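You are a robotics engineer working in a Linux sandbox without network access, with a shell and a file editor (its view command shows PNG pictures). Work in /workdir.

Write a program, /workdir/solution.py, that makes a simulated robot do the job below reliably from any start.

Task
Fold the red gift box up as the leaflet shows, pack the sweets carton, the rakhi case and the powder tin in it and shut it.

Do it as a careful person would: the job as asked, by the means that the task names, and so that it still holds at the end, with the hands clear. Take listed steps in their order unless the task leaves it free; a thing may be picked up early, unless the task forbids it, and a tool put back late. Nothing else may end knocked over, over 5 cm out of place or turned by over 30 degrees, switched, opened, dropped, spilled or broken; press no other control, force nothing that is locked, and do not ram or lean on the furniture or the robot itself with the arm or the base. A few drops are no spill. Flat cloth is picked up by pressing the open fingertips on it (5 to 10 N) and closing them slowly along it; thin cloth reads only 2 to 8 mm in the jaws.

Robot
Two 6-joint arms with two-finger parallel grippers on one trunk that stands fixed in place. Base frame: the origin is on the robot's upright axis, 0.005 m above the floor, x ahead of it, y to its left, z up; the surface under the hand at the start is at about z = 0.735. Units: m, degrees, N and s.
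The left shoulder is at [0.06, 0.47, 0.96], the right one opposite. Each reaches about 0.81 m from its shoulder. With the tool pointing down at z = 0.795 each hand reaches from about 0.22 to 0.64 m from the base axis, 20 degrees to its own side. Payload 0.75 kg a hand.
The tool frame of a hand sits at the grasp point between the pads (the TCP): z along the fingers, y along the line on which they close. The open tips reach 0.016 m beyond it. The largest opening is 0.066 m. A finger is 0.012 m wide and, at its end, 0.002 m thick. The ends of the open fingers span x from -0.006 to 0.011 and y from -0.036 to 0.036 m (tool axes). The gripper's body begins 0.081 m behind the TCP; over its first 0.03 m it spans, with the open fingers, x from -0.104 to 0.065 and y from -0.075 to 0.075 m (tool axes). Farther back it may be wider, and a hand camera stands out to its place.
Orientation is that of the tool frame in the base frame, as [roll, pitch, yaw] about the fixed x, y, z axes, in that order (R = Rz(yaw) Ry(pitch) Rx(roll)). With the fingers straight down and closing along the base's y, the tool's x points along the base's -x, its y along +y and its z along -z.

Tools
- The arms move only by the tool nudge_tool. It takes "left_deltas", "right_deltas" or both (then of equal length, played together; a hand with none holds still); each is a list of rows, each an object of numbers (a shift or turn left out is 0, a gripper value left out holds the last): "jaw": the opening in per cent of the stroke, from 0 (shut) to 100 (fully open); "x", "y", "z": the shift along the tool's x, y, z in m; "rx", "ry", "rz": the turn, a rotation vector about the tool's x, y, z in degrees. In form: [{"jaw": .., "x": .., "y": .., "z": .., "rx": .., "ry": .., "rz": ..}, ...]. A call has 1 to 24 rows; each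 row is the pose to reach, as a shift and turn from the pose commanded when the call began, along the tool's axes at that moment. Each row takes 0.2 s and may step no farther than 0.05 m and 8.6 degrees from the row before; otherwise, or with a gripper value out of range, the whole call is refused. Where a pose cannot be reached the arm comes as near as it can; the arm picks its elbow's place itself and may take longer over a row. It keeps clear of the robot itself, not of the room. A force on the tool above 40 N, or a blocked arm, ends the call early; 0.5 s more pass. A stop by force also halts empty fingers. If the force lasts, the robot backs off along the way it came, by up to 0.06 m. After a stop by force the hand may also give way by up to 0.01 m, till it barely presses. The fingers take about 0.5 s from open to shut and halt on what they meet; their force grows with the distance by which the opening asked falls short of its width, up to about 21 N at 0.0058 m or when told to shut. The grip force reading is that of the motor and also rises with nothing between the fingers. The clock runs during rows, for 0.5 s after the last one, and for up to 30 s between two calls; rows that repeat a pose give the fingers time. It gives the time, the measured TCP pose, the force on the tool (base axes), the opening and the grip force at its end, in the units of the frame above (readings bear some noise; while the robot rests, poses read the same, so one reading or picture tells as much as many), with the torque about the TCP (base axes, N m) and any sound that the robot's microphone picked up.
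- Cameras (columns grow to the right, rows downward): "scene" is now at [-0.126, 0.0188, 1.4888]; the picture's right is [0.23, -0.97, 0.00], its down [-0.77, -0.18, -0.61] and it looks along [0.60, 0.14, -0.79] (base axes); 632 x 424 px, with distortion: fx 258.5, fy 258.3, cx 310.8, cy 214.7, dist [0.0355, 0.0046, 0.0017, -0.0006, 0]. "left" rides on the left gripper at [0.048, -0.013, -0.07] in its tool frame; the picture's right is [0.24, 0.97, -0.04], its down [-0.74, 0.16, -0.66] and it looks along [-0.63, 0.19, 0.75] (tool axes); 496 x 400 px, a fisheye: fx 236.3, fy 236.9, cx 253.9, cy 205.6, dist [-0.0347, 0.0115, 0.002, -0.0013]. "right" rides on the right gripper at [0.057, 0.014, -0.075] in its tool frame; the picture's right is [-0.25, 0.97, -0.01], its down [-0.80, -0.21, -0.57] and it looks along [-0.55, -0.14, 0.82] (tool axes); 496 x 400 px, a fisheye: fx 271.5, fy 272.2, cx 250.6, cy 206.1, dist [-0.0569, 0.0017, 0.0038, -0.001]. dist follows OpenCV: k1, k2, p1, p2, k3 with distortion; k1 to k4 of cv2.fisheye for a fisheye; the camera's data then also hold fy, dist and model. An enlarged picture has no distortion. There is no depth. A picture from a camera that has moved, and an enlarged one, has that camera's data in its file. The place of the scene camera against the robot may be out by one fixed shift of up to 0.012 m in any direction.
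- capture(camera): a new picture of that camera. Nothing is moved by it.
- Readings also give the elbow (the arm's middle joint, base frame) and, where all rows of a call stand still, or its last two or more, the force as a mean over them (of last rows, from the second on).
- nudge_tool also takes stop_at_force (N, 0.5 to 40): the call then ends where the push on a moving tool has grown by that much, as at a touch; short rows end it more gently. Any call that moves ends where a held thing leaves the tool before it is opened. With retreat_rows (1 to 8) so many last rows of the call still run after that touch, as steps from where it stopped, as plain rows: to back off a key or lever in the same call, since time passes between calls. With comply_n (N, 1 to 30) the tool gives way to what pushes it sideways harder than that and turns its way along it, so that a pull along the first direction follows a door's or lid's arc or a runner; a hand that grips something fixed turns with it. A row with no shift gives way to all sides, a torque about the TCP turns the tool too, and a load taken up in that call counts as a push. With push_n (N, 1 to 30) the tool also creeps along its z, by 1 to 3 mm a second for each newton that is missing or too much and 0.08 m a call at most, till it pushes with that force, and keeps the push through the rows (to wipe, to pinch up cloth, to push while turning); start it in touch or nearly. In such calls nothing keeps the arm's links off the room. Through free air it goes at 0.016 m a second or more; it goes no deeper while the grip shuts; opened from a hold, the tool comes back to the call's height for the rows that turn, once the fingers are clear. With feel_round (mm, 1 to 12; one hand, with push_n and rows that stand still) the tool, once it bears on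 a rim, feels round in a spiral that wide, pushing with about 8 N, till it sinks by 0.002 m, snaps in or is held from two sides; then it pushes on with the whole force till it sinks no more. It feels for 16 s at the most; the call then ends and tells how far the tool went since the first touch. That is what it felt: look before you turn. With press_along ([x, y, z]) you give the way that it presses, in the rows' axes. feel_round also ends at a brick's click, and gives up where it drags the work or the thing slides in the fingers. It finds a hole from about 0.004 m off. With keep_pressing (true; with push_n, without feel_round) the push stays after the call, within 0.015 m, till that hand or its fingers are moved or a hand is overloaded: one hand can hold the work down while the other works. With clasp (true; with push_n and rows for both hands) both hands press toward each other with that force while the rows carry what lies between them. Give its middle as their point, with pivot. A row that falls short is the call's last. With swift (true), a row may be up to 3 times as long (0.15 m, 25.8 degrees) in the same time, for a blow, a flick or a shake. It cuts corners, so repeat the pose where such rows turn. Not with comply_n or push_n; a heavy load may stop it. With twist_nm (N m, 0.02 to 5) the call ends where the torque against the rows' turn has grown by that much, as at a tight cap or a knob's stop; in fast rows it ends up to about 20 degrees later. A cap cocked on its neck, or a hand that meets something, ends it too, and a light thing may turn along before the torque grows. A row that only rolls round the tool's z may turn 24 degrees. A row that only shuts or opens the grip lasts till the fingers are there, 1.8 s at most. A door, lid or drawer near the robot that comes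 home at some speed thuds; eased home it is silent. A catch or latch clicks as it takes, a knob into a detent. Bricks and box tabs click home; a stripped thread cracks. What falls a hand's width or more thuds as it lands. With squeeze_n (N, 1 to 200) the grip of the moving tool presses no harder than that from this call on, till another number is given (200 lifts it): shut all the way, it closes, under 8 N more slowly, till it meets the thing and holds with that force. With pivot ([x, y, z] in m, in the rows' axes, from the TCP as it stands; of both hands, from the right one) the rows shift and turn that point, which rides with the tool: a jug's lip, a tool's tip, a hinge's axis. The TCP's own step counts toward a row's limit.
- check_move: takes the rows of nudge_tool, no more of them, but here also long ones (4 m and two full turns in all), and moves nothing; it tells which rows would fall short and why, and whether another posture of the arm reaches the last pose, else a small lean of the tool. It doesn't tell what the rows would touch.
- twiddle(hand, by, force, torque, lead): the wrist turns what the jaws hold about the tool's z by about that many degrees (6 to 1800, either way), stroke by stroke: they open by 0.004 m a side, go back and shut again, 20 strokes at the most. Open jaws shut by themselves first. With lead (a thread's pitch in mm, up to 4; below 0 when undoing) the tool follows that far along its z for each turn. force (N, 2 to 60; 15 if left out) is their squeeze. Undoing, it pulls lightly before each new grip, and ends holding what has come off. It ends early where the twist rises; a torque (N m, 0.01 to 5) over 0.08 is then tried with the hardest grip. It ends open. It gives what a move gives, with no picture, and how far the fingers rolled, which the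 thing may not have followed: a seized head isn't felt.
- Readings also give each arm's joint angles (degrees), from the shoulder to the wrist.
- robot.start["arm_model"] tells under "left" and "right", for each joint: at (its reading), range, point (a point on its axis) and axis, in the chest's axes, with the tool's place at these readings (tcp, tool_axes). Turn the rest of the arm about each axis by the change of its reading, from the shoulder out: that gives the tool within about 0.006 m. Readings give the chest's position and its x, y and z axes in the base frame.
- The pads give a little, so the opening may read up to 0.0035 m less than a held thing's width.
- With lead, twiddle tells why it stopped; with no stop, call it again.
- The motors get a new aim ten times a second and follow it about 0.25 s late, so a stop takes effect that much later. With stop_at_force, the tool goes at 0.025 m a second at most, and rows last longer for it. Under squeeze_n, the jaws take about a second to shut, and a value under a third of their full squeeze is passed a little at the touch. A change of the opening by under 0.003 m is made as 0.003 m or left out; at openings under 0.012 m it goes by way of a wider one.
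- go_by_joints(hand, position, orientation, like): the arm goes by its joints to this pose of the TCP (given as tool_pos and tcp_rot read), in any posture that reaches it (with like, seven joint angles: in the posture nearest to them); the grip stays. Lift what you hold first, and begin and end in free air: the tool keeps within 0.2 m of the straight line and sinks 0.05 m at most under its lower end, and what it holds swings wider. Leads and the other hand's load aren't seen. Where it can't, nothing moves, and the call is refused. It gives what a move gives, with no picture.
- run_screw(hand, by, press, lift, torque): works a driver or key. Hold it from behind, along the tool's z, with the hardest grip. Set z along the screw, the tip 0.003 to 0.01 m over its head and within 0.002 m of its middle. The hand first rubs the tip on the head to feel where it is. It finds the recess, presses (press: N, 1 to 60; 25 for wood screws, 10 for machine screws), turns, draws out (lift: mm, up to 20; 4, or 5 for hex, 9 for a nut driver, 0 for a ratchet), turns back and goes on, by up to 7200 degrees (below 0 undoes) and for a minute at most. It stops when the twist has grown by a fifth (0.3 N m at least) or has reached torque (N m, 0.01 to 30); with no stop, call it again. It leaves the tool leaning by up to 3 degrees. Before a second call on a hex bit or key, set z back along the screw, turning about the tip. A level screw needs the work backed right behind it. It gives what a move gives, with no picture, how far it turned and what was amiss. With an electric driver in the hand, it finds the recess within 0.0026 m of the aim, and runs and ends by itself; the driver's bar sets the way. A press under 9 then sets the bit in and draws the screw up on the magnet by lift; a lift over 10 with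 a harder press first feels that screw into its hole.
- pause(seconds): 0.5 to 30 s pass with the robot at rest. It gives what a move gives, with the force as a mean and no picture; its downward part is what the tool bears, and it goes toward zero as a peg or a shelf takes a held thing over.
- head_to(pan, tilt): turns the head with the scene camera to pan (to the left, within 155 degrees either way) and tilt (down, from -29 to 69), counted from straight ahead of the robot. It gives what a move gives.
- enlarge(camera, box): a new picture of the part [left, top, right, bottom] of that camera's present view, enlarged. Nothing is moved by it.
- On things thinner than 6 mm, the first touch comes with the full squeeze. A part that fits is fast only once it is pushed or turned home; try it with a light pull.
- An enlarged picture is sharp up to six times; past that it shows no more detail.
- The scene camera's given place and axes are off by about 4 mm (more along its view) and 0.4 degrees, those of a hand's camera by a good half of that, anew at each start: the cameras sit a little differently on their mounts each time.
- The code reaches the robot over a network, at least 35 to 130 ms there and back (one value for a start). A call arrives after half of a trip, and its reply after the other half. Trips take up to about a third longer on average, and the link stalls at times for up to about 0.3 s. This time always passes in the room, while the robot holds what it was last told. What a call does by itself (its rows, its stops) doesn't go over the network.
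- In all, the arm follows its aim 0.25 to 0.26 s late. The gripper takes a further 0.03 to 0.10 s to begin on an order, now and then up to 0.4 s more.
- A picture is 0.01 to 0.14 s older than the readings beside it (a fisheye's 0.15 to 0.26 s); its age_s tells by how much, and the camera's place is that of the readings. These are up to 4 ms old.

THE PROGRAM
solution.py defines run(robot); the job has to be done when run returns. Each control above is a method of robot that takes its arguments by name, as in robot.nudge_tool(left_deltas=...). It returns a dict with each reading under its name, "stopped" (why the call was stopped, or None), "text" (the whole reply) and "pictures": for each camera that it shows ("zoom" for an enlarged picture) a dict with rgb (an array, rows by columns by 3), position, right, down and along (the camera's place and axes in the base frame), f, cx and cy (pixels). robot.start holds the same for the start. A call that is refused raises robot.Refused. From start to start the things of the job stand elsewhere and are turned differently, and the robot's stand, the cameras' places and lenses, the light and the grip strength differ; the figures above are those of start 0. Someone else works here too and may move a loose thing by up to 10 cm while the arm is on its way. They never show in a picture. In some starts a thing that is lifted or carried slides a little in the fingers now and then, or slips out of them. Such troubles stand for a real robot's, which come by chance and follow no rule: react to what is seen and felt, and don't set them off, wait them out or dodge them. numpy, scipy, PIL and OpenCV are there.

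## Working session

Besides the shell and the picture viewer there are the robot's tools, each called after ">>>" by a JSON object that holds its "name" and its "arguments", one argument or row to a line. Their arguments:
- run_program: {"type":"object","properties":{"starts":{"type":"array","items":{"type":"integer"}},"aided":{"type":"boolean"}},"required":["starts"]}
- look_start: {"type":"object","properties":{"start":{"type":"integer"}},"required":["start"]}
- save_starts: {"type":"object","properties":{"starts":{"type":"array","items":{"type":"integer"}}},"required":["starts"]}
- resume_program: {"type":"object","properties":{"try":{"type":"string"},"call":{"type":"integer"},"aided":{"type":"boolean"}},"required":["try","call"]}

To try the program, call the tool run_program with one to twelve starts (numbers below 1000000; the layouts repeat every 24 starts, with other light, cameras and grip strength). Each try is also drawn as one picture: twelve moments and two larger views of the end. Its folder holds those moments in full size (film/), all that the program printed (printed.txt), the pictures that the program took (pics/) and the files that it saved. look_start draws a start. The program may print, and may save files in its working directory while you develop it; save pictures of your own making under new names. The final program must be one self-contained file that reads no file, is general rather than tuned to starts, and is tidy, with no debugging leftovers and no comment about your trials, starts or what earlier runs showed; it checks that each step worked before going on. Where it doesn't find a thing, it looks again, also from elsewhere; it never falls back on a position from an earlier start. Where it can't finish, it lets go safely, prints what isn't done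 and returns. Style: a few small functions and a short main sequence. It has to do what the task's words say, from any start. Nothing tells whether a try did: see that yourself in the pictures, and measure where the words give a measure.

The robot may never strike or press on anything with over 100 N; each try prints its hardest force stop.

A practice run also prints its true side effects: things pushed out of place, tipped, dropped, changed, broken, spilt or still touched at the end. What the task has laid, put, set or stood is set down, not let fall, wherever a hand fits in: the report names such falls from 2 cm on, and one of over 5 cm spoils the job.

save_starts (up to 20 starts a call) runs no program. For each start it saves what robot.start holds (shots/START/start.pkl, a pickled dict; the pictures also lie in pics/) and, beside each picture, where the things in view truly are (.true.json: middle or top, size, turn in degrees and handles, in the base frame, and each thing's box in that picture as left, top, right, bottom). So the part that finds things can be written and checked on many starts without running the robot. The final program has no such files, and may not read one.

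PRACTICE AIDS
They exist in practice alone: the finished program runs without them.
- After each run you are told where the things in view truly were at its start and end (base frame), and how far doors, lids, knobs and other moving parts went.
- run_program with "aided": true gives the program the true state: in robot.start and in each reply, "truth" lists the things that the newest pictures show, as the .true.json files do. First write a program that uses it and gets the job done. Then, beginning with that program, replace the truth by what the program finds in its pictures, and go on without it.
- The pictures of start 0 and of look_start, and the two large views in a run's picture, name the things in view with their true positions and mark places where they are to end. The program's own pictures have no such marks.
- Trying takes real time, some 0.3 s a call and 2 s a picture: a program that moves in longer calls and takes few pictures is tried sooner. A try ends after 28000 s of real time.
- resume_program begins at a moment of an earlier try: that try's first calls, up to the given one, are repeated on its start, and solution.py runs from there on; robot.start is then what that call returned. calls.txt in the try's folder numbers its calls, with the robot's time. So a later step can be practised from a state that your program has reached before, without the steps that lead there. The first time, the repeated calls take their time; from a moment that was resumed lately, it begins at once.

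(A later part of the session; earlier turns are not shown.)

```bash
cd /workdir && cat src/b_vision.py
```

```text
# ---------------------------------------------------------------- seeing

DECK_EDGE, DECK_TOP = 186.0, 833.0
SEEN, FOUND = 0.5, 0.38


class View:
    """A picture with its camera and the arms' readings."""

    def __init__(self, camera, picture, q, openings):
        self.camera, self.data, self.q, self.openings = camera, picture, dict(q), dict(openings)
        self.rgb = cv2.GaussianBlur(picture["rgb"].astype(np.float32), (0, 0), 0.7)
        self.red = np.clip(0.55 * np.percentile(redness(self.rgb), 98), 0.2, 0.3)
        u, _, vt = np.linalg.svd(np.array([picture["right"], picture["down"], picture["along"]]).T)
        self.mount = pose(1000 * np.array(picture["position"]), u @ vt)
        if camera in HANDS:
            self.mount = inv(chain(camera, q[camera])[0]) @ self.mount

    def pixels(self, points):
        """Where points, given in the camera's axes, show."""
        x, y, z = np.moveaxis(points, -1, 0)
        model, k = self.data.get("model"), self.data.get("dist")
        if model == "fisheye":
            r = np.hypot(x, y) + 1e-9
            t = np.minimum(np.arctan2(r, z), 1.6)
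            s = t * (1 + k[0] * t ** 2 + k[1] * t ** 4 + k[2] * t ** 6 + k[3] * t ** 8) / r
            a, b = x * s, y * s
        else:
            a, b = x / np.maximum(z, 1e-3), y / np.maximum(z, 1e-3)
            if model:
                r = a * a + b * b
                s = 1 + k[0] * r + k[1] * r * r + k[4] * r ** 3
                a, b = a * s + 2 * k[2] * a * b + k[3] * (r + 2 * a * a), b * s + k[2] * (r + 2 * b * b) + 2 * k[3] * a * b
        return np.stack([self.data["f"] * a + self.data["cx"], self.data.get("fy", self.data["f"]) * b + self.data["cy"]], -1)

    def colours(self, pixels):
        return cv2.remap(self.rgb, pixels.astype(np.float32), None, cv2.INTER_LINEAR)


def redness(rgb):
    return (rgb[..., 0] - rgb[..., 1]) / (rgb[..., 0] + rgb[..., 1] + 10)


STATE = ["x", "y", "z", "pitch", "roll", "yaw"] + CREASES
BOX, FOLDS = slice(0, 6), slice(6, 20)
ERRORS = {"scene": slice(20, 26), "left": slice(26, 44), "right": slice(44, 62)}


def box_pose(x):
    """The box may be pitched up on its front edge or rolled up on its far edge."""
    return pose(x[:3], rot(Z * x[5])) @ about(75 * Y, -X * x[3]) @ about(91 * X, Y * x[4])


def true_tip(x, hand, q):
    errors = x[ERRORS[hand]]
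    return arm_base(x, hand) @ chain(hand, q + errors[12:])[0]


def arm_base(x, hand):
    return pose(SHOULDER[hand]) @ offset(x[ERRORS[hand]][6:12]) @ pose(-SHOULDER[hand])


def camera_pose(x, view):
    T = view.mount @ offset(x[ERRORS[view.camera]][:6])
    return true_tip(x, view.camera, view.q[view.camera]) @ T if view.camera in HANDS else T


def colours_at(x, view, points):
    return view.colours(view.pixels(apply(inv(camera_pose(x, view)), points)))


def grid(xs, ys, z=0.0):
    return np.stack(np.broadcast_arrays(np.asarray(xs, float)[:, None], ys, z), -1)


def edges_in_space(x):
    frames = panel_frames(box_pose(x), dict(zip(CREASES, x[FOLDS])))
    T = np.array(list(frames.values()))[EDGE_PANEL]
    return np.einsum("nij,nj->ni", T[:, :3, :3], EDGE_AT) + T[:, :3, 3], T[:, :3, :3], frames


def unhidden(x, view, points):
    """Which points the robot itself doesn't hide from a camera."""
    camera = camera_pose(x, view)
    eye = camera[:3, 3]
    rays, depth = unit(points - eye), norm(points - eye, axis=1)
    free = rays @ camera[:3, 2] > 0.55
    for hand in HANDS:
        centres, radii = arm_balls(hand, joints(hand, true_tip(x, hand, view.q[hand])), view.openings[hand])
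        along, distance = rays @ (centres - eye).T, norm(centres - eye, axis=1)
        radii = radii + 1 + 0.012 * distance
        free &= ~((distance ** 2 - along ** 2 < radii ** 2) & (along > 0) & (along < depth[:, None]) & (distance > 1.3 * radii)).any(1)
    if view.camera == "scene":
        free &= eye[0] + rays[:, 0] * (DECK_TOP - eye[2]) / rays[:, 2] > DECK_EDGE + 8
    return free


def edge_motion(x, view, free):
    """Pixels of all edge points and how they move with the free parts of the state."""
    points, back = edges_in_space(x)[0], inv(camera_pose(x, view))
    pixels = view.pixels(apply(back, points))
    J = np.zeros((len(points), 2, len(x)))
    for i in np.r_[BOX, FOLDS, ERRORS[view.camera]]:
        if free[i]:
            moved = x + 0.01 * (np.arange(len(x)) == i)
            seen = apply(back, edges_in_space(moved)[0]) if i < FOLDS.stop else apply(inv(camera_pose(moved, view)), points)
            J[:, :, i] = (view.pixels(seen) - pixels) / 0.01
    return J


def visible_edges(x, view):
    """Edge points that should show: number, pixel, outward normal, and whether no card lies behind them."""
    points, axes, frames = edges_in_space(x)
    camera = camera_pose(x, view)
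    eye, back = camera[:3, 3], inv(camera)
    rays, depth = unit(points - eye), norm(points - eye, axis=1)
    along, face = np.einsum("nij,nj->ni", axes, EDGE_ALONG), axes[:, :, 2]
    out = unit(np.cross(along, rays)) * np.sign((rays * face).sum(1))[:, None]
    aside = out * (1.2 + 2.5 * depth / view.data["f"])[:, None]
    behind_depth, behind = cast(frames, eye, unit(points + aside - eye))
    faces = np.array([T[:3, 2] for T in frames.values()])
    distinct = (behind < 0) | (abs((faces[behind] * face).sum(1)) < 0.85) & (behind_depth > depth - 15)
    index = np.flatnonzero(distinct & (cast(frames, eye, rays)[0] > depth - 4) & unhidden(x, view, points))
    points = (points + face * CARD / 2 * np.sign((out * face).sum(1))[:, None])[index]
    pixels = view.pixels(apply(back, points))
    normal = unit(view.pixels(apply(back, points + 0.1 * along[index])) - pixels)[:, ::-1] * [1, -1]
    normal *= np.sign(((view.pixels(apply(back, points + 0.1 * out[index])) - pixels) * normal).sum(1))[:, None]
    inside = ((pixels > 3) & (pixels < np.array(view.rgb.shape[1::-1]) - 4)).all(1)
    return index[inside], pixels[inside], normal[inside], behind[index][inside] < 0


def edge_strength(view, pixels, normal, outline, reach):
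    """How much each place along the normals looks like an edge of the card; 1 is just enough."""
    steps = np.arange(-reach - 3, reach + 3.01, 0.5)
    rgb = view.colours(pixels[:, None] + normal[:, None] * steps[:, None])
    red, light = redness(rgb), np.log(rgb.sum(2) + 30)
    against_table = (red[:, 4:-8] - red[:, 8:-4]) / 0.05
    against_card = abs(light[:, 4:-8] - light[:, 8:-4]) / 0.06 * (red[:, 12:] > view.red)
    strength = np.where(outline[:, None], against_table, against_card)
    return steps[6:-6], strength * (red[:, 3:-9] > view.red) * (rgb[:, 12:].max(2) > 25)


def find_edges(x, view, reach):
    """Edge points found within reach pixels of their expected place: number, normal and distance."""
    index, pixels, normal, outline = visible_edges(x, view)
    if not len(index):
        return index, normal, np.zeros(0), index
    steps, strength = edge_strength(view, pixels, normal, outline, reach)
    peak = (strength[:, 1:-1] >= strength[:, :-2]) & (strength[:, 1:-1] >= strength[:, 2:]) & (strength[:, 1:-1] > 1)
    k = (peak * np.minimum(strength, 3 + 0.1 * strength)[:, 1:-1] / (1 + (steps[1:-1] / reach) ** 2)).argmax(1) + 1
    a, b, c = (strength[np.arange(len(k)), k + i] for i in (-1, 0, 1))
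    found = peak.any(1)
    return index[found], normal[found], (steps[k] + 0.25 * (a - c) / np.minimum(a - 2 * b + c, -1e-6))[found], index


def evidence(x, views):
    """How well the views bear a state out: edges that show count for it, edges that are missing against it."""
    return sum(len(found) - 0.45 * len(expected) for found, _, _, expected in (find_edges(x, view, 4) for view in views))


def likeliest(x, name, angles, views):
    """The state with a crease at that one of some angles which the views bear out best, and the evidence that this gains."""
    i = STATE.index(name)
    best = max((np.r_[x[:i], angle, x[i + 1:]] for angle in angles), key=lambda state: evidence(state, views))
    return best, evidence(best, views) - evidence(x, views)


def locate(x, view, turns, reach):
    """The state with the box moved and turned to where its silhouette best covers red."""
    eye, half, cell = camera_pose(x, view)[:3, 3], 380, 4
    steps = np.arange(-half - reach, half + reach, cell)
    red = np.clip(redness(colours_at(x, view, x[:3] + grid(steps, steps))), 0.1, 0.4)
    matches = []
    for turn in turns:
        mask = np.zeros((2 * half // cell,) * 2, np.float32)
        for name, T in panel_frames(box_pose(x) @ pose(R=rot(Z * turn)), dict(zip(CREASES, x[FOLDS]))).items():
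            rays = apply(T, PANELS[name][1]) - eye
            shadow = eye + rays * (x[2] - eye[2]) / rays[:, 2:] - x[:3]
            cv2.fillConvexPoly(mask, np.round((shadow[:, 1::-1] + half) / cell).astype(np.int32), 1)
        band = cv2.dilate(mask, np.ones((11, 11))) - mask
        _, score, _, (j, i) = cv2.minMaxLoc(cv2.matchTemplate(red, mask / mask.sum() - band / band.sum(), cv2.TM_CCORR))
        matches.append((score, i * cell - reach, j * cell - reach, turn))
    moved = x.copy()
    moved[[0, 1, 5]] += max(matches)[1:]
    return moved


class Belief:
    """Mean and covariance of the box's pose, its creases' angles and the errors of the cameras and the arms."""

    def __init__(self):
        arm = [2, 2, 2, 0.25, 0.25, 0.25, 3, 3, 3, 0.4, 0.4, 0.4, 0.5, 0.6, 0.6, 3, 2.5, 3]
        self.x = np.r_[450, 0, 735, np.zeros(59)]
        self.cov = np.diag(np.square([30, 30, 10, 0.01, 0.01, 5] + [0.01] * 14 + [7, 7, 8, 0.4, 0.4, 0.4] + arm + arm))

    @property
    def box(self):
        return pose(self.x[:3], rot(Z * self.x[5]))

    @property
    def frames(self):
        return panel_frames(box_pose(self.x), self.angles)

    @property
    def angles(self):
        return dict(zip(CREASES, self.x[FOLDS]))

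    def expect(self, name, angle, spread):
        i = STATE.index(name)
        self.x[i], self.cov[i], self.cov[:, i] = angle, 0, 0
        self.cov[i, i] = spread ** 2

    def loosen(self, shift, turn, hands=()):
        """Allow for the box having slid, its creases having crept and some arms having taken another posture."""
        self.cov[[0, 1, 5], [0, 1, 5]] += np.square([shift, shift, turn])
        self.cov[FOLDS, FOLDS] += 0.3 * np.diag(self.x[FOLDS] > 5)
        for hand in hands:
            i = np.r_[ERRORS[hand]][6:]
            self.cov[i, i] += np.square([0.3] * 3 + [0.02] * 3 + [0.05, 0.05, 0.05, 0.15, 0.15, 0.15])

    def fit(self, views, reaches, start=None):
        """The state that best explains the views, its covariance, and the share of expected edges that were found."""
        x = (self.x if start is None else start).copy()
        prior, free = inv(self.cov), np.diag(self.cov) > 0.011 ** 2
        motions = [edge_motion(x, view, free) for view in views]
        for reach in reaches:
            found = [find_edges(x, view, reach) for view in views]
            J = np.concatenate([np.einsum("nk,nkp->np", f[1], motion[f[0]]) for f, motion in zip(found, motions)])
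            miss, step = np.concatenate([f[2] for f in found]), np.zeros(len(x))
            for scale in np.maximum(0.5, reach * np.array([0.6, 0.4, 0.25, 0.15, 0.15])):
                weight = 1 / (1 + ((miss - J @ step) / scale) ** 2) ** 2 / (3 * scale) ** 2
                information = prior + J.T @ (J * weight[:, None])
                step = np.linalg.solve(information, prior @ (self.x - x) + J.T @ (weight * miss))
            x += step
            if abs(step).max() > 3:
                motions = [edge_motion(x, view, free) for view in views]
        return x, inv(information), (abs(miss - J @ step) < 1.2).sum() / (sum(len(f[3]) for f in found) + 5)

    def update(self, views, doubts=(), enough=SEEN):
        """Take in new views, trying every angle for the creases in doubt; returns the share of edges found."""
        start = self.fit(views[:1], (30, 15, 8, 4))[0]
        x, cov, share = self.fit(views, (24, 16, 10, 5, 3, 2), start)
        for name in doubts:
            i, (best, gain) = STATE.index(name), likeliest(x, name, range(-3, 91, 3), views)
            if abs(best[i] - x[i]) > 4 and gain > 3:
                self.expect(name, best[i], 3)
                x, cov, share = self.fit(views, (8, 5, 3, 2), best)
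        if share > enough:
            self.x, self.cov = x, cov
        return share
```

```bash
cd /workdir && cat src/b_wares.py src/g_pack.py
```

```text
# A kind of thing is known by the outline of its top, inside which a weighted sum of red, green and blue is the higher.
Kind = namedtuple("Kind", "sizes height symmetry tint cell enough")
GIFTS = {"sweets carton": Kind([(103, 49), (110, 52), (117, 55)], 20, 180, (0, 1, -1), 2, 0.6),
         "rakhi case": Kind([(52, 52), (57, 57)], 18, 90, (-1, 0.7, 0.3), 2, 0.6),
         "powder tin": Kind([(45, 45), (49, 49)], 19, 0, (-0.3, 0, 1), 2, 0.8)}
BOARD = Kind(list(product((266, 280, 294), (141, 151, 161))), 9, 180, (-1.5, -0.5, 2.4), 3, 0.45)
TIN_LABEL = 0.82
LEAFLET, LEAFLET_LEAN = np.array([120, 424, 400]), 30


def tint_at(x, view, kind, points):
    """The measure by which a kind of top stands out; a glossy one may also glare white."""
    rgb = colours_at(x, view, points)
    return rgb @ kind.tint + 2 * np.maximum(rgb.min(-1) - 215, 0)


def outline(kind, size):
    """Points round a top, or round the pale label on a round one, and their inward normals."""
    if not kind.symmetry:
        out = np.array([rot(Z * angle)[0] for angle in range(0, 360, 6)])
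        return out * size[0] / 2 * TIN_LABEL, -out
    corners = np.array([(1, 1, 0), (-1, 1, 0), (-1, -1, 0), (1, -1, 0), (1, 1, 0)]) * [*size[:2], 0] / 2
    rows = np.array([(a + unit(b - a) * t, np.cross(Z, unit(b - a)))
                     for a, b in zip(corners, corners[1:]) for t in np.arange(2, norm(b - a) - 1, 2)])
    return rows[:, 0], rows[:, 1]


def match_outline(tint, cell, shapes, turns):
    """Where on a map one of some outlines best follows its steps: score, shift from the middle, turn and number of the outline."""
    slope = np.nan_to_num(np.dstack(np.gradient(cv2.GaussianBlur(tint.astype(np.float32), (3, 3), 0))))
    slope /= norm(slope, axis=2, keepdims=True) + 5
    half = int(max(norm(points, axis=1).max() for points, _ in shapes) / cell) + 1
    matches = []
    for (k, (points, normals)), turn in product(enumerate(shapes), turns):
        template, R = np.zeros((2 * half + 1, 2 * half + 1, 2), np.float32), rot(Z * turn)[:2]
        np.add.at(template, tuple(np.round(R @ points.T / cell + half).astype(int)), normals @ R.T / len(points))
        _, score, _, (j, i) = cv2.minMaxLoc(cv2.matchTemplate(slope, template, cv2.TM_CCORR))
        matches.append((score, [(i + half - len(tint) // 2) * cell, (j + half - len(tint) // 2) * cell, 0], turn, k))
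    return max(matches)


def map_points(centre, reach, cell):
    steps = np.arange(-(reach // cell), reach // cell + 1) * cell
    return centre + grid(steps, steps)


def spot(x, view, kind, foot, reach):
    """The likeliest place of a thing near a point of the surface that it stands on."""
    points = map_points(foot + Z * kind.height, reach + int(norm(kind.sizes[-1]) / 2), kind.cell)
    _, shift, turn, k = match_outline(tint_at(x, view, kind, points), kind.cell,
                                      [outline(kind, size) for size in kind.sizes], range(0, kind.symmetry or 1, 3))
    return Block(pose(foot + shift, rot(Z * turn)), [*kind.sizes[k], kind.height])


def refine(x, view, kind, block):
    """A block moved and scaled to fit a view, and the share of its outline that shows there."""
    points, normals = outline(kind, block.size)

    def changed(change):
        scale = 1 + change[3] / block.size[0]
        return Block(block.frame @ pose([*change[:2], 0], rot(Z * change[2] * bool(kind.symmetry))), block.size * [scale, scale, 1])

    def steps(change, gap):
        new = changed(change)
        rings = points * new.size / block.size + Z * kind.height + np.multiply.outer([gap, -gap], normals)
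        return np.subtract(*tint_at(x, view, kind, apply(new.frame, rings)))

    def misfit(change, gaps):
        return -sum((s / (abs(s) + 20)).mean() for s in (steps(change, gap) for gap in gaps)) + (change[3] / 30) ** 2

    change = np.zeros(4)
    for gaps in (4, 2), (2, 0.7):
        change = minimize(misfit, change, (gaps,), "Nelder-Mead",
                          options={"initial_simplex": change + gaps[1] * np.eye(5, 4), "xatol": 0.05, "fatol": 1e-3}).x
    return changed(change), (steps(change, 1.5) > 10).mean()


def find_leaflet(x, view):
    """The leaflet, a pale board that stands behind the box, as a block that leans back from its foot; or None."""
    centre, cell = np.array([680, x[1], x[2]]), 3
    rgb = colours_at(x, view, map_points(centre, 450, cell))
    pale = 200 * rgb[..., 2] / (rgb.max(-1) + 1)
    pale[cv2.dilate(np.uint8(redness(rgb) > view.red), np.ones((3, 3))) > 0] = np.nan
    foot = grid([0], np.arange(-LEAFLET[1] / 2, LEAFLET[1] / 2, 2))[0]
    score, shift, turn, _ = match_outline(pale, cell, [(foot, foot * 0 + X)], np.arange(-45, 45, 1.5))
    frame = pose(centre + shift, rot(Z * turn) @ rot(Y * LEAFLET_LEAN)) @ pose(X * LEAFLET[0] / 2)
    return Block(frame, LEAFLET + 20 * Y) if score > 0.3 else None


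# ---------------------------------------------------------------- packing

SLOTS = {"sweets carton": (0, -34, CARD), "rakhi case": (-30, 29, CARD), "powder tin": (36, 28, CARD)}
FINGER_GAP = 4
GENTLE = 15
EASY = 10000


def obstacles(rig, name):
    """The box's standing panels and the other gifts, as blocks."""
    panels = [Block(T @ pose((corners.min(0) + corners.max(0)) / 2), np.ptp(corners, axis=0))
              for T, (parent, corners) in zip(rig.belief.frames.values(), PANELS.values()) if parent]
    return panels + [rig.blocks[other] for other in GIFTS if other != name]


def turns(name):
    return [pose(R=rot(Z * angle)) for angle in range(0, 360, GIFTS[name].symmetry or 45)]


def holds(rig, name, frame):
    """For each hand and lean, the roomiest pose that holds a gift at a place: its cramp, and the pose."""
    blocks, opening, best = obstacles(rig, name), min(66, rig.blocks[name].size[1] + 2 * FINGER_GAP), {}
    for hand, lean in product(HANDS, (0, 12, -12, 25, -25, 40, -40)):
        options = []
        for turn in turns(name):
            T = frame @ turn @ pose(Z * (4 + abs(lean) / 15), attitude(0, lean))
            centres, radii = arm_balls(hand, joints(hand, T), opening)
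            room = min((block.distance(centres) - radii).min() for block in blocks)
            options.append((rig.cramp(hand, [T, raised(T, 65)]) + shortfall(3 * room + 8) + 20 * abs(lean), T))
        best[hand, lean] = min(options, key=lambda option: option[0])
    return best


def transfer(starts, ends):
    """The best hold to carry a gift with from one place to another: cramp, hand and the poses at both."""
    key = min(starts, key=lambda key: starts[key][0] + ends[key][0])
    return starts[key][0] + ends[key][0], key[0], starts[key][1], ends[key][1]


def free_places(rig, name):
    """Some places for a gift, wholly on the board or wholly on the table, that are in easy reach of both hands."""
    size, board, places = rig.blocks[name].size, rig.blocks["board"], []
    blocks = obstacles(rig, name) + [rig.blocks["leaflet"]]
    rim = outline(GIFTS["rakhi case"], size)[0][::4]
    for point, yaw in product(grid(range(260, 560, 20), np.arange(-220, 200, 20)).reshape(-1, 3), range(0, GIFTS[name].symmetry or 1, 45)):
        frame = pose(ground(rig, point, name), rot(Z * yaw))
        points = apply(frame, rim)
        edge = board.distance(points, 2)
        if (edge.max() < 0 or edge.min() > 14) and rig.on_table(points[::4]) > 0:
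            room = min(block.distance(points + 12 * Z).min() for block in blocks)
            stretch = max(norm((point - SHOULDER[hand])[:2]) - reach for hand, reach in (("right", 540), ("left", 620)))
            places += [(max(stretch, 0) - 3 * min(room, 35), frame)] * bool(room > 12)
    chosen = []
    for _, frame in sorted(places, key=lambda place: place[0]):
        if all(norm((frame - other)[:3, 3]) + norm(rotvec(inv(frame) @ other)) > 50 for other in chosen):
            chosen.append(frame)
    return chosen[:6]


def plan_transfer(rig, name):
    """The next move of a gift, straight into its slot if that is easy, else to a place from which it is, and its cramp."""
    starts, ends = holds(rig, name, rig.blocks[name].frame), holds(rig, name, rig.belief.box @ pose(SLOTS[name]))
    plans = [transfer(starts, ends)]
    if plans[0][0] > min(cramp for cramp, _ in ends.values()) + 4000:
        for between in (holds(rig, name, frame) for frame in free_places(rig, name)):
            cramp, *move = transfer(starts, between)
            plans.append((cramp + transfer(between, ends)[0] + 2500, *move))
    cramp, *move = min(plans, key=lambda plan: plan[0])
    return cramp, name, *move


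def carry(rig, name, hand, end):
    """Carry a gift to a pose of the hand, no higher than it has to be to pass over what lies on the way."""
    start, radius = rig.aimed(hand), norm(rig.blocks[name].size[:2]) / 2 + 25
    path, edges = rig.across(hand, start, end, 20), edges_in_space(rig.belief.x)[0]
    walls = edges[edges[:, 2] < rig.belief.x[2] + WALL + 5]
    for T in path:
        T[2, 3] = walls[norm(walls[:, :2] - T[:2, 3], axis=1) < radius, 2].max(initial=rig.belief.x[2] + 28) + 19
    rig.move(hand, *path, step=21)
    rig.settle(hand, 1.2)
    rig.move(hand, raised(end, 8), step=12)
    rig.move(hand, raised(end, -1), step=3)


def move_gift(rig, name, hand, start, end):
    """Pick a gift up, after a close look at it, and set it down elsewhere."""
    seen = rig.blocks[name]
    rig.park(OTHER[hand])
    rig.travel(hand, raised(start @ pose(-50 * Z), 25), jaw=66, rest=2)
    require(sight(rig, name, rig.view(hand), seen.frame[:3, 3], 16), f"the {name} was moved")
    frame = max((rig.blocks[name].frame @ turn for turn in turns(name)), key=lambda T: np.vdot(T[:3, :3], seen.frame[:3, :3]))
    frame[2, 3] = seen.frame[2, 3]
    start, width = frame @ inv(seen.frame) @ start, seen.size[1]
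    rig.move(hand, raised(start, 24), jaw=min(66, width + 3 * FINGER_GAP))
    rig.settle(hand)
    now, share = refine(rig.belief.x, rig.view(hand), GIFTS[name], rig.blocks[name])
    require(share > 0.4 and norm((now.frame - frame)[:2, 3]) < 7, f"the {name} was moved")
    rig.move(hand, start, step=6)
    require(abs(rig.grip(hand, 0, GENTLE) - width) < 7, f"the fingers missed the {name}")
    try:
        carry(rig, name, hand, end)
    except Failed:
        if abs(rig.grip(hand, 0, GENTLE) - width) < 7:
            carry(rig, name, hand, start)
        raise
    rig.grip(hand, min(66, width + 2 * FINGER_GAP), GENTLE)
    rig.move(hand, raised(end, 70), step=15, rest=1)
    rig.blocks[name] = Block(end @ inv(start) @ frame, seen.size)


PACKING = Need("right", 66, [[pose(slot, attitude(0, 0)) for slot in SLOTS.values()]])


def in_slot(rig, name):
    return norm(apply(inv(rig.belief.box), rig.blocks[name].frame[:3, 3]) - SLOTS[name]) < 12


def find_again(rig, name):
    """Find a gift from the head or, where something hides it, from a hand that passes from its last place to the box."""
    if find_gift(rig, name):
        return
    for roll, point in product((0, 80), np.linspace(rig.blocks[name].frame[:3, 3], rig.belief.x[:3], 3)):
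        hand = nearer_hand(point)
        rig.park(OTHER[hand])
        rig.travel(hand, lookout(rig, hand, apply(inv(rig.belief.box), point + 130 * Z), 0, 0, roll), jaw=66, rest=2)
        if sight(rig, name, rig.view(hand), point, 90):
            return
    raise Failed(f"the {name} isn't in sight")


def draw_nearer(rig, name):
    """Reach over a gift with slanting fingers and draw it toward the nearer shoulder."""
    block = rig.blocks[name]
    middle = apply(block.frame, Z * (block.size[2] - 10))
    hand = nearer_hand(middle)
    out = unit((middle - SHOULDER[hand]) * [1, 1, 0])
    ahead = middle + np.outer(range(100), out)
    behind = ahead[block.distance(ahead) < 22][-1]
    path = [min((pose(behind - way * out, attitude(bearing(out), lean)) for lean in range(0, 56, 4)), key=lambda T: rig.cramp(hand, [T]))
            for way in (0, 45, 90)]
    rig.park(OTHER[hand])
    rig.travel(hand, raised(path[0], 30), jaw=28)
    rig.settle(hand, 1.2)
    rig.move(hand, *path, step=6)
    rig.move(hand, pose(10 * out + 40 * Z) @ path[-1])


def easiest_move(rig, names):
    plans = []
    for name in names:
        if all(cramp > EASY for cramp, *_ in plans):
            find_again(rig, name)
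            plans.append(plan_transfer(rig, name))
    return min(plans, key=lambda plan: plan[0])[1:]


def pack(rig):
    """Set the gifts down in their slots, by way of a place between the hands if need be."""
    waiting = [name for name in GIFTS if not in_slot(rig, name)]
    for _ in range(20):
        if not waiting:
            return
        rig.look()
        make_room(rig, PACKING)
        name, hand, start, end = easiest_move(rig, waiting)
        try:
            if min(rig.margins(hand, start)) < 0:
                draw_nearer(rig, name)
            else:
                move_gift(rig, name, hand, start, end)
        except Failed:
            let_go(rig)
        else:
            find_again(rig, name)
            if in_slot(rig, name):
                waiting.remove(name)
    raise Failed("the gifts aren't all in their places")
```

```bash
cd /workdir && cat dev/devtools.py dev/e1.py; for f in rs mk lg ll lm dry; do echo "--- $f"; cat $f; done; ls runs | tail -8
```

```text
import pickle,time,traceback
np.set_printoptions(precision=1,suppress=True,linewidth=200)
TN={'front wall':'front','wall top':'rim','inner wall':'inner','back wall':'back','lid':'lid','lid flap':'flap'}
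for a,b in(('left','far'),('right','near')):
    for c,d in(('side','side'),('front ear','front ear'),('back ear','back ear'),('lid wing','wing')): TN[a+' '+c]=b+' '+d
def log(*a):
    with open('log.txt','a') as f: print(*a,file=f)
def truth_of(r):
    A={TN[t['name'][13:]]:t['now'] for t in r.get('truth',[]) if t['name'][13:] in TN}
    b=[t for t in r.get('truth',[]) if t['name']=='red gift box']
    return A,(b and (*[round(1000*c) for c in b[0]['centre']],round(wrap(b[0]['yaw']+180)),b[0]['tilt']))
def overlay(x,v):
    im=np.ascontiguousarray(v.data['rgb'][...,::-1]);i,px,n,o=visible_edges(x,v)
    for p,k in zip(px,o): im[int(round(p[1])),int(round(p[0]))]=(255,0,0) if k else (0,255,0)
    return im
class Spy:
    def __init__(s,r): s.r=r;s.start=r.start;s.Refused=r.Refused;s.last=r.start;s.n=0
    def __getattr__(s,k):
        def f(**a):
            s.n+=1;s.last=r=getattr(s.r,k)(**a)
            for l in r['text'].split('\n'):
                if any(w in l for w in('sound','heard','click','thud','short','stopp','microph')): log('  !!',s.n,l[:160])
            return r
        return f
def slim(v): return {k:w for k,w in v.__dict__.items() if k!='rgb'}
def fat(d): return View(d['camera'],d['data'],d['q'],d['openings'])
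def save(rig,tag=''):
    d={k:v for k,v in rig.__dict__.items() if k not in('robot','belief','wide','blocks','reply')}
    pickle.dump(d|{'x':rig.belief.x,'cov':rig.belief.cov,'w':rig.wide and slim(rig.wide),'b':{k:(b.frame,b.size) for k,b in rig.blocks.items()}},open('state%d.pkl'%rig.robot.n,'wb'))
    if tag: log('== saved',rig.robot.n,tag,'t=%.0f'%rig.reply['time_s'])
def load(robot,path):
    rig=Rig(Spy(robot));d=pickle.load(open(path,'rb'));rig.belief.x=d.pop('x');rig.belief.cov=d.pop('cov');rig.wide=fat(d.pop('w'));rig.blocks={k:Block(*b) for k,b in d.pop('b',{}).items()};rig.__dict__.update(d)
    rig.robot.n=int(path.split('state')[-1][:-4]);return rig
def fing(rig,h='right'):
    T=inv(rig.belief.box)@rig.tip(h);j=rig.opening(h);p=apply(T,[(0,j/2,0),(0,-j/2,0)])
    return '%s %s w%.1f F%.1f %s'%(p[0],p[1],j,rig.reply[h+'_grasp_force'],np.round(rig.reply[h+'_force']).astype(int))
def tr(rig,tag,cam,*names):
    rig.overview() if cam=='scene' else rig.view(cam)
    A,b=truth_of(rig.robot.last);log('  ',rig.robot.n,tag,{k:round(A[k]) for k in CREASES if k in A and (k in names or names==('',))},b)
_look,_view,_update=Rig.look,Rig.view,Belief.update
TRUTHS,SHARES,LAST=[],[],{}
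def view2(rig,*a):
    v=_view(rig,*a);v.truth=rig.robot.last.get('truth',[]);v.x=rig.belief.x.copy();v.cov=rig.belief.cov.astype('f4');TRUTHS.append(truth_of(rig.robot.last))
    d=slim(v);d['data']=dict(d['data'],rgb=cv2.imencode('.png',d['data']['rgb'])[1]);pickle.dump(d,open('v%03d.pkl'%rig.robot.n,'wb'));return v
def update2(b,*a):
    s=_update(b,*a);SHARES.append(round(float(s),2));return s
def look2(rig,*cams,**k):
    TRUTHS.clear();SHARES.clear();bel=rig.belief
    try: return _look(rig,*cams,**k)
    finally:
        A={};b=None
        for a,bb in TRUTHS: A.update(a);b=bb or b
        show=[n for n,v in bel.angles.items() if abs(v-LAST.get(n,0))>3 or abs(A.get(n,v)-v)>4];LAST.update({n:bel.angles[n] for n in show})
        save(rig);log('   look',rig.robot.n,*SHARES,bel.x[[0,1,5]],b or '',' '.join('%s %.0f/%s'%(n,bel.angles[n],A.get(n,'?')) for n in show))
Rig.look,Rig.view,Belief.update=look2,view2,update2
_send0=Rig.send
def send0(rig,h,rows,**k):
    d=dict(h=h,cmd=rows[-1][0],aim=rig.aim[h].copy(),push=rig.push[h].copy(),heading=rig.heading[h].copy(),bias=rig.bias[h].copy(),prev=rows[-2][0] if len(rows)>1 else rig.command[h],fn=[f.name for f in traceback.extract_stack()[-7:-1]])
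    try: _send0(rig,h,rows,**k)
    finally:
        with open('moves.pkl','ab') as f: pickle.dump(d|dict(n=rig.robot.n,q=rig.q(h),r={k[len(h)+1:]:v for k,v in rig.reply.items() if k.startswith(h)}),f)
Rig.send=send0
RESUME,LASTSTEP,TRIES=None,99,3
_let,_grip,_slide,_wait=let_go,Rig.grip,slide,Rig.wait
def let_go(rig):
    import sys
    e=sys.exc_info()
    if e[1]:
        log('MISHAP',e[1],[f.name for f in traceback.extract_tb(e[2])][1:]);MIS.extend([1]*(not any(w in str(traceback.extract_tb(e[2])) for w in('rock_side','move_gift'))));save(rig,'mishap')
        if len(MIS)>=TRIES: tr(rig,'end','scene','');raise StopIteration
    _let(rig)
MIS=[]
def grip2(rig,h,w,*a):
    r=_grip(rig,h,w,*a);c=traceback.extract_stack()[-2].name
    if w==0 or c in('latch','lock_front'): log(' grip',c,h[0],w,fing(rig,h))
    if c in('latch','lock_front'): tr(rig,'',h,'front','rim','inner')
    return r
def gifts(rig): return ' '.join('%s%s%.0f/%s'%(t['name'][0],apply(inv(rig.belief.box),1000*np.array(t['centre'])).round().astype(int),wrap(t['yaw']-rig.belief.x[5]),t.get('tilt')) for t in rig.robot.last.get('truth',[]) if t['name'] in GIFTS)
_fa=find_again
def find_again(rig,n):
    try: _fa(rig,n)
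    finally: log('  found',rig.robot.n,n[0],apply(inv(rig.belief.box),rig.blocks[n].frame[:3,3]).round(),'true',gifts(rig))
def slide(rig,g,*a): log(' slide',g[:2,3],'%.0f'%bearing(g[:3,0]));_slide(rig,g,*a)
def wait2(rig,t): _wait(rig,t);log(' wait',fing(rig));tr(rig,'peak','scene',*[n for n,c in zip(CREASES,np.diag(rig.belief.cov)[FOLDS]) if c>30])
Rig.grip,Rig.wait=grip2,wait2
TRACE={'tuck':('back','lid','flap','far wing','near wing')}
_send=Rig.send
def send2(rig,h,*a,**k):
    _send(rig,h,*a,**k);st=[f for f in traceback.extract_stack() if f.name not in('send2','send0','move','follow','travel','withdraw')][-1]
    if st.name in TRACE: log(' .',h[0],fing(rig,h));tr(rig,'','scene',*TRACE[st.name]);save(rig)
Rig.send=send2
def run(robot):
    rig=load(robot,'/workdir/runs/%s/state%d.pkl'%RESUME[:2]) if RESUME else Rig(Spy(robot))
    with suppress(StopIteration):
        for k,(w,step,creases) in list(enumerate(STEPS))[RESUME[2] if RESUME else 0:LASTSTEP+1]:
            if c:=attempt(rig,step,creases): print('stopped',w,c);return
            save(rig,'next step %d'%(k+1))
        let_go(rig);tr(rig,'end','scene','')
--- rs
#!/bin/bash
# rs run state step [laststep] [tries]  |  rs - [laststep] [tries]
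if [ "$1" = "-" ]; then l="RESUME,LASTSTEP,TRIES=None,${2:-99},${3:-1}"; else l="RESUME,LASTSTEP,TRIES=('$1',$2,$3),${4:-99},${5:-1}"; fi
sed -i "1s/.*/$l/" dev/e1.py; ./mk dev/e1.py
--- mk
#!/bin/bash
cat src/*.py dev/devtools.py "$@" > solution.py; python3 -c "import ast;ast.parse(open('/workdir/solution.py').read());exec(open('/workdir/solution.py').read())"
--- lg
#!/bin/bash
d=$(ls -d runs/${1}*|tail -1); cat $d/log.txt | sed "s/'//g;s/front ear/fe/g;s/back ear/be/g;s/side/s/g;s/near /n/g;s/far /f/g;s/: / /g;s/  */ /g"
--- ll
#!/bin/bash
# compact log
./lg $1 | grep -v "^ wait\|peak\|^ \. \|^ grip slide\|^ grip bend\|^ grip lock\|^ grip take" | grep -v "^ look [0-9]* [0-9.]* \[[^]]*\] \(([^)]*) \)\?$" | sed 's/; the commanded pose is now the measured one//;s/, send2, send0, send//;s/(the readings are from after the stop)//' | cut -c1-${2:-150}
--- lm
#!/bin/bash
# mishaps with context
./ll $1 ${3:-135} | grep -v "^ !!.*\(stopped\|out of\)\|^ found" | grep -B${2:-2} -A1 "MISHAP\|short" | grep -v "^--"
--- dry
#!/bin/bash
cd /workdir; (OMP_NUM_THREADS=1 python3 dev/fake.py $1 > tmp/f1.txt 2>&1 &  OMP_NUM_THREADS=1 python3 dev/fake.py $2 > tmp/f2.txt 2>&1; wait); cat tmp/f1.txt tmp/f2.txt | sed 's/  */ /g;s/\[ /[/g'
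070_start2
071_start6
071_start9
072_start9
073_start5
073_start6
073_start7
073_start9
```

```bash
cd /workdir && ./lg 073_start9 | tail -60 | cut -c1-230
```

```text
 wait [87.2 1. 3.4] [109. 1.2 23.5] w29.6 F0.1 [-4 -2 29]
 164 peak {fs 96} (410, -337, 746, -23, 0)
 look 170 0.78 [ 408.8 -333.4 -22.9] (409, -337, 746, -23, 0) fs 56/54.3
 wait [64.5 1.6 3.6] [75.7 1.6 13.2] w14.8 F1.1 [ 5 0 24]
 179 peak {fs 144} (409, -337, 746, -23, 0)
 look 185 0.82 [ 404.6 -333.3 -22.7] (405, -337, 746, -23, 0) fs 86/84.4
== saved 185 next step 2 t=300
 slide [ 343.3 -320.5] 1
 look 189 0.83 [ 404.7 -333.4 -22.8] (405, -337, 746, -23, 0) 
 grip slide r 0 [92.1 -1.2 25.3] [91.3 -1.2 25.3] w0.8 F28.0 [2 0 3]
 look 196 0.75 [ 344. -318.9 1.2] (344, -322, 746, 1, 0) 
== saved 216 next step 3 t=366
 look 220 0.72 [ 344. -321.8 1. ] (344, -322, 746, 1, 0) 
 look 228 0.71 [ 344.1 -322. 1. ] (344, -323, 746, 1, 0) 
 grip bend r 0 [ 95.8 118.7 32.7] [ 94.7 118.7 32.8] w1.1 F28.4 [-10 -5 4]
 wait [63.5 36.2 32.8] [64.1 35.8 32.8] w0.8 F28.3 [ 8 6 -3]
 234 peak {fs 90, ffe 143} (345, -322, 746, 1, 0)
 look 239 0.67 [ 345.3 -321.7 1.3] (346, -322, 746, 1, 0) ffe 84/84.6
 look 242 0.57 [ 345. -321.6 1.3] (346, -322, 746, 1, 0) 
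 grip bend r 0 [-93.2 116.5 30.1] [-92.1 116.5 30.2] w1.1 F15.5 [-1 0 4]
 wait [-63.6 37.9 31.5] [-64.5 37.3 31.5] w1.1 F15.5 [ 6 5 -7]
 248 peak {ns 90, nfe 143} (346, -322, 747, 1, 0)
 look 253 0.65 [ 345.3 -321.7 1.2] (346, -322, 746, 1, 0) nfe 84/84.2
== saved 255 next step 4 t=443
 look 258 0.74 [ 344.3 -317.9 1.4] (345, -318, 746, 1, 0) 
 grip take_inner_wall r 0 [-95.1 -20.3 24.2] [-94.3 -20.3 24.3] w0.8 F27.9 [0 1 5]
 grip take_inner_wall l 0 [-28.5 154.3 77.7] [-27.9 153.5 78.9] w1.5 F14.7 [-2 1 2]
 look 269 0.68 [ 351.4 -314.4 3.1] (352, -315, 746, 3, 0) rim 3/14.5 inner 46/27.6
 look 272 0.73 [ 351.5 -314.5 3.1] (352, -315, 746, 3, 0) rim 3/14.5 inner 46/28.0 ns 84/85.7
 wait [-15.2 -39.2 2.9] [ -15.1 -104.9 2.9] w65.7 F0.0 [-2 0 27]
 278 peak {front 67, rim -6, inner -13} (352, -314, 746, 3, 0)
 look 283 0.72 [ 350.5 -313.4 3.5] (352, -314, 746, 3, 0) front 36/35.0 inner 2/2.1
 slide [ 371.6 -256.6] -10
 look 287 0.76 [ 349.8 -317.9 3.6] (350, -318, 746, 3, 0) 
 grip slide r 0 [93.8 -1.4 24.5] [93. -1.4 24.6] w0.8 F27.9 [2 2 5]
 look 294 0.71 [ 372.5 -254.8 -9.1] (374, -256, 746, -9, 0) 
 look 297 0.72 [ 372.4 -254.7 -9.2] (374, -256, 746, -9, 0) rim -0/1.0
 look 302 0.62 [ 372.6 -254.7 -9.2] (374, -256, 746, -9, 0) 
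 grip lock_front r 0 [61.7 71. 26.5] [61.8 57.7 26.4] w13.3 F22.1 [3 3 5]
 312 {front 89, rim 95, inner 70} (372, -261, 746, -9, 0)
 grip lock_front r 18.299999999999997 [61.6 73. 26. ] [61.7 55.5 25.9] w17.5 F2.4 [1 1 3]
 314 {front 89, rim 96, inner 64} (371, -259, 746, -9, 0)
 grip lock_front r 0 [60.9 72.3 17.5] [61. 59. 17.4] w13.3 F22.3 [-6 -4 6]
 317 {front 90, rim 84, inner 84} (371, -259, 746, -9, 0)
 grip lock_front r 18.299999999999997 [60.2 74.5 14.1] [60.3 54.7 14.1] w19.8 F0.3 [0 1 3]
 319 {front 89, rim 90, inner 73} (370, -258, 746, -9, 0)
 grip lock_front r 0 [60.6 69. 8.9] [60.6 63.7 8.9] w5.3 F26.2 [-4 -4 8]
 322 {front 90, rim 74, inner 106} (369, -262, 746, -9, 0)
 look 326 0.75 [ 368.6 -261.2 -8.9] (369, -262, 746, -9, 0) front 90/90.0 rim 90/74.2 inner 90/106.1 fs 90/88.8 ffe 90/89.6 ns 89/88.8 nfe 90/89.6
 !! 331 left hand out of reach, approached as fas the arm can row 3 (row 3 the arm would meet the robots body; short by 0.009 m and 1.0 degrees)
MISHAP the left arm fell short [lock_front, latch, follow, move, send2, send0, send]
== saved 331 mishap t=574
 !! 332 heard click, click
 look 343 0.12 0.16 [ 408.6 -101.2 -20.9] (393, -120, 802, -22, 177) front 27/? inner 84/?
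MISHAP the box doesnt look as it should [look2, look, require]
== saved 343 mishap t=591
 look 348 0.29 0.28 [504.6 58.8 -26.9] (393, -120, 802, -22, 177) front 36/? inner -3/?
MISHAP the box doesnt look as it should [look2, look, require]
== saved 348 mishap t=594
 349 end {} (393, -120, 802, -22, 177)
```

```bash
cd /workdir && ./lm 073_start6 3 200
```

```text
 look 246 0.73 [ 391.8 -211. -8.8] (390, -208, 734, -8, 1) rim 2/14.8 inner 45/30.6 ffe 88/83.7
 look 249 0.73 [ 391.5 -210.6 -8.6] (390, -208, 734, -8, 0) rim 1/14.4 inner 44/31.2 ffe 88/83.7
 look 262 0.73 [ 389.9 -209.9 -8.1] (389, -208, 733, -8, 0) front 35/35.9 inner 18/16.4
MISHAP stopped in row 13 (right hand) the force on the tool passed its limit at 45 N  [lock_front, follow, move]
== saved 270 mishap t=492
 look 281 0.43 0.54 [ 387.7 -252.2 -5.3] (386, -250, 733, -5, 0) front 63/? inner 13/?
 look 284 0.53 [ 387.1 -252.1 -5.2] (386, -250, 733, -5, 0) front 63/54.7 inner 13/37.2 fs 83/77.2 ns 82/77.2
 look 292 0.47 0.5 [ 386.6 -252.2 -5.1] (386, -250, 733, -5, 0) front 63/54.7 inner 13/37.2 fs 83/77.2 ns 81/77.2
MISHAP stopped in row 13 (right hand) the force on the tool passed its limit at 44 N  [lock_front, follow, move]
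== saved 299 mishap t=541
 look 494 0.72 [ 407.3 -172.8 -13. ] (406, -171, 733, -13, 0) flap 64/61.2
== saved 496 next step 7 t=926
 grip move_gift l 0 [ 62.4 326.6 11.3] [ 41.4 273.8 11.4] w56.8 F13.8 [-7 5 5]
MISHAP the rakhi case was moved [move_gift, require]
== saved 529 mishap t=973
```

```bash
cd /workdir && ./lg 073_start6 | sed -n '/next step 2/,/next step 5/p' | cut -c1-190
```

```text
== saved 162 next step 2 t=272
 slide [ 393.6 -218. ] -9
 look 165 0.79 [ 379. -218.6 -42.1] (377, -217, 733, -42, 0) 
 grip slide r 0 [91.7 -1.7 24.6] [92.7 -1.7 24.5] w1.0 F25.2 [0 0 4]
 look 172 0.78 [ 391.1 -214.8 -9.9] (390, -214, 733, -10, 0) 
== saved 193 next step 3 t=332
 look 196 0.81 [ 390. -215.3 -9.8] (390, -214, 733, -10, 0) 
 look 204 0.67 [ 390.1 -216.2 -9.8] (390, -214, 733, -10, 0) 
 grip bend r 0 [ 94.2 118.2 32.4] [ 92.8 118.2 32.5] w1.4 F11.2 [-7 -5 2]
 wait [63. 35.3 32. ] [64.1 34.4 32. ] w1.4 F10.5 [16 11 -6]
 210 peak {fs 90, ffe 142} (389, -214, 734, -10, 0)
 look 215 0.77 [ 389.9 -216.2 -10. ] (389, -214, 734, -10, 0) ffe 88/83.9
 look 219 0.7 [ 389.8 -216.2 -10. ] (389, -214, 734, -10, 0) ffe 88/83.9
 grip bend r 0 [-95.3 116.3 31.8] [-93.9 116.3 32. ] w1.4 F10.8 [-1 -3 2]
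 wait [-63.2 36.1 32.2] [-64.3 35.2 32.2] w1.4 F11.0 [-5 -8 2]
 225 peak {ns 89, nfe 143} (389, -214, 733, -10, 0)
 look 230 0.6 [ 390.1 -216.3 -10.1] (389, -214, 734, -10, 0) ffe 88/83.9 nfe 85/84.6
== saved 232 next step 4 t=414
 look 235 0.73 [ 388.5 -213.6 -9.7] (388, -212, 734, -10, 0) ffe 88/83.8
 grip take_inner_wall r 0 [-97. -21. 26.3] [-96. -21. 26.5] w1.0 F25.2 [2 1 4]
 grip take_inner_wall l 0 [-29.8 153.4 73.1] [-29.2 152.6 74.1] w1.4 F15.7 [-10 6 3]
 look 246 0.73 [ 391.8 -211. -8.8] (390, -208, 734, -8, 1) rim 2/14.8 inner 45/30.6 ffe 88/83.7
 look 249 0.73 [ 391.5 -210.6 -8.6] (390, -208, 734, -8, 0) rim 1/14.4 inner 44/31.2 ffe 88/83.7
 wait [-34. -40.4 0.8] [ -33.7 -106.4 0.9] w66.0 F0.2 [-1 0 18]
 257 peak {front 66, rim -4, inner 2} (390, -208, 733, -8, 0)
 look 262 0.73 [ 389.9 -209.9 -8.1] (389, -208, 733, -8, 0) front 35/35.9 inner 18/16.4
 look 265 0.71 [ 389.6 -210.1 -8.4] (389, -208, 733, -8, 0) 
 !! 270 stopped in row 13 (right hand) the force on the tool passed its limit at 45 N (the readings are from after the stop); the commanded pose is now the measured on
MISHAP stopped in row 13 (right hand) the force on the tool passed its limit at 45 N (the readings are from after the stop); the commanded pose is now the measured one [lock_front, follow, m
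== saved 270 mishap t=492
 look 281 0.43 0.54 [ 387.7 -252.2 -5.3] (386, -250, 733, -5, 0) front 63/? inner 13/?
 look 284 0.53 [ 387.1 -252.1 -5.2] (386, -250, 733, -5, 0) front 63/54.7 inner 13/37.2 fs 83/77.2 ns 82/77.2
 look 292 0.47 0.5 [ 386.6 -252.2 -5.1] (386, -250, 733, -5, 0) front 63/54.7 inner 13/37.2 fs 83/77.2 ns 81/77.2
 !! 299 stopped in row 13 (right hand) the force on the tool passed its limit at 44 N (the readings are from after the stop); the commanded pose is now the measured on
MISHAP stopped in row 13 (right hand) the force on the tool passed its limit at 44 N (the readings are from after the stop); the commanded pose is now the measured one [lock_front, follow, m
== saved 299 mishap t=541
 look 310 0.47 0.73 [ 387.2 -287. -2.4] (386, -285, 733, -2, 0) front 55/? inner 40/?
 slide [ 377.6 -252.6] -10
 look 313 0.71 [ 386.8 -287.1 -2.3] (386, -285, 733, -2, 0) ffe 88/83.9
 grip slide r 0 [93.8 2. 24.1] [92.8 2. 24.3] w1.0 F24.5 [-5 -2 4]
 look 320 0.68 [ 377.3 -255.5 -9.9] (376, -254, 733, -10, 0) ffe 88/83.9
 look 323 0.64 [ 377. -255.3 -9.9] (376, -254, 733, -10, 0) ffe 88/83.9
 look 331 0.6 [ 376.3 -255.3 -9.8] (376, -254, 733, -10, 0) 
 grip lock_front r 0 [62.3 66.2 25.3] [62.3 61.1 25.3] w5.1 F24.7 [-2 0 4]
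 340 {front 90, rim 52, inner 127} (373, -262, 734, -10, 0)
 grip lock_front r 0 [62.2 65.9 25.3] [62.2 61. 25.3] w4.9 F24.5 [-2 0 2]
 342 {front 90, rim 53, inner 126} (373, -262, 734, -10, 0)
 grip lock_front r 0 [62.2 65.8 25.3] [62.2 60.9 25.3] w4.9 F25.1 [-2 0 4]
 344 {front 90, rim 54, inner 126} (373, -262, 734, -10, 0)
 look 348 0.72 [ 372.9 -263.5 -9.7] (373, -262, 734, -10, 0) front 89/90.5 rim 90/53.9 inner 90/125.6 fs 89/88.2 ns 89/88.2 nfe 90/90.0
 grip latch r 7 [64.8 75.2 24.9] [64.8 66.9 24.9] w8.3 F5.1 [-1 -1 1]
 353 {front 90, rim 75, inner 100} (373, -262, 734, -10, 0)
 grip latch r 0 [64.7 75.2 24.9] [64.7 66.9 24.9] w8.3 F4.8 [-2 -1 0]
 355 {front 90, rim 75, inner 100} (373, -262, 734, -10, 0)
 !! 357 heard click, click
 grip latch r 7.5 [64.7 75.7 24.9] [64.7 68. 24.9] w7.7 F0.9 [ 0 -1 -1]
 358 {front 90, rim 91, inner 89} (372, -262, 735, -10, 1)
 grip lock_front r 26 [64.4 85.5 24.8] [64.4 59.8 24.8] w25.7 F0.1 [4 4 0]
 363 {front 90, rim 90, inner 89} (368, -256, 733, -13, 0)
 look 366 0.72 [ 369.6 -258. -13.5] (368, -256, 733, -13, 0) 
== saved 366 next step 5 t=652
```

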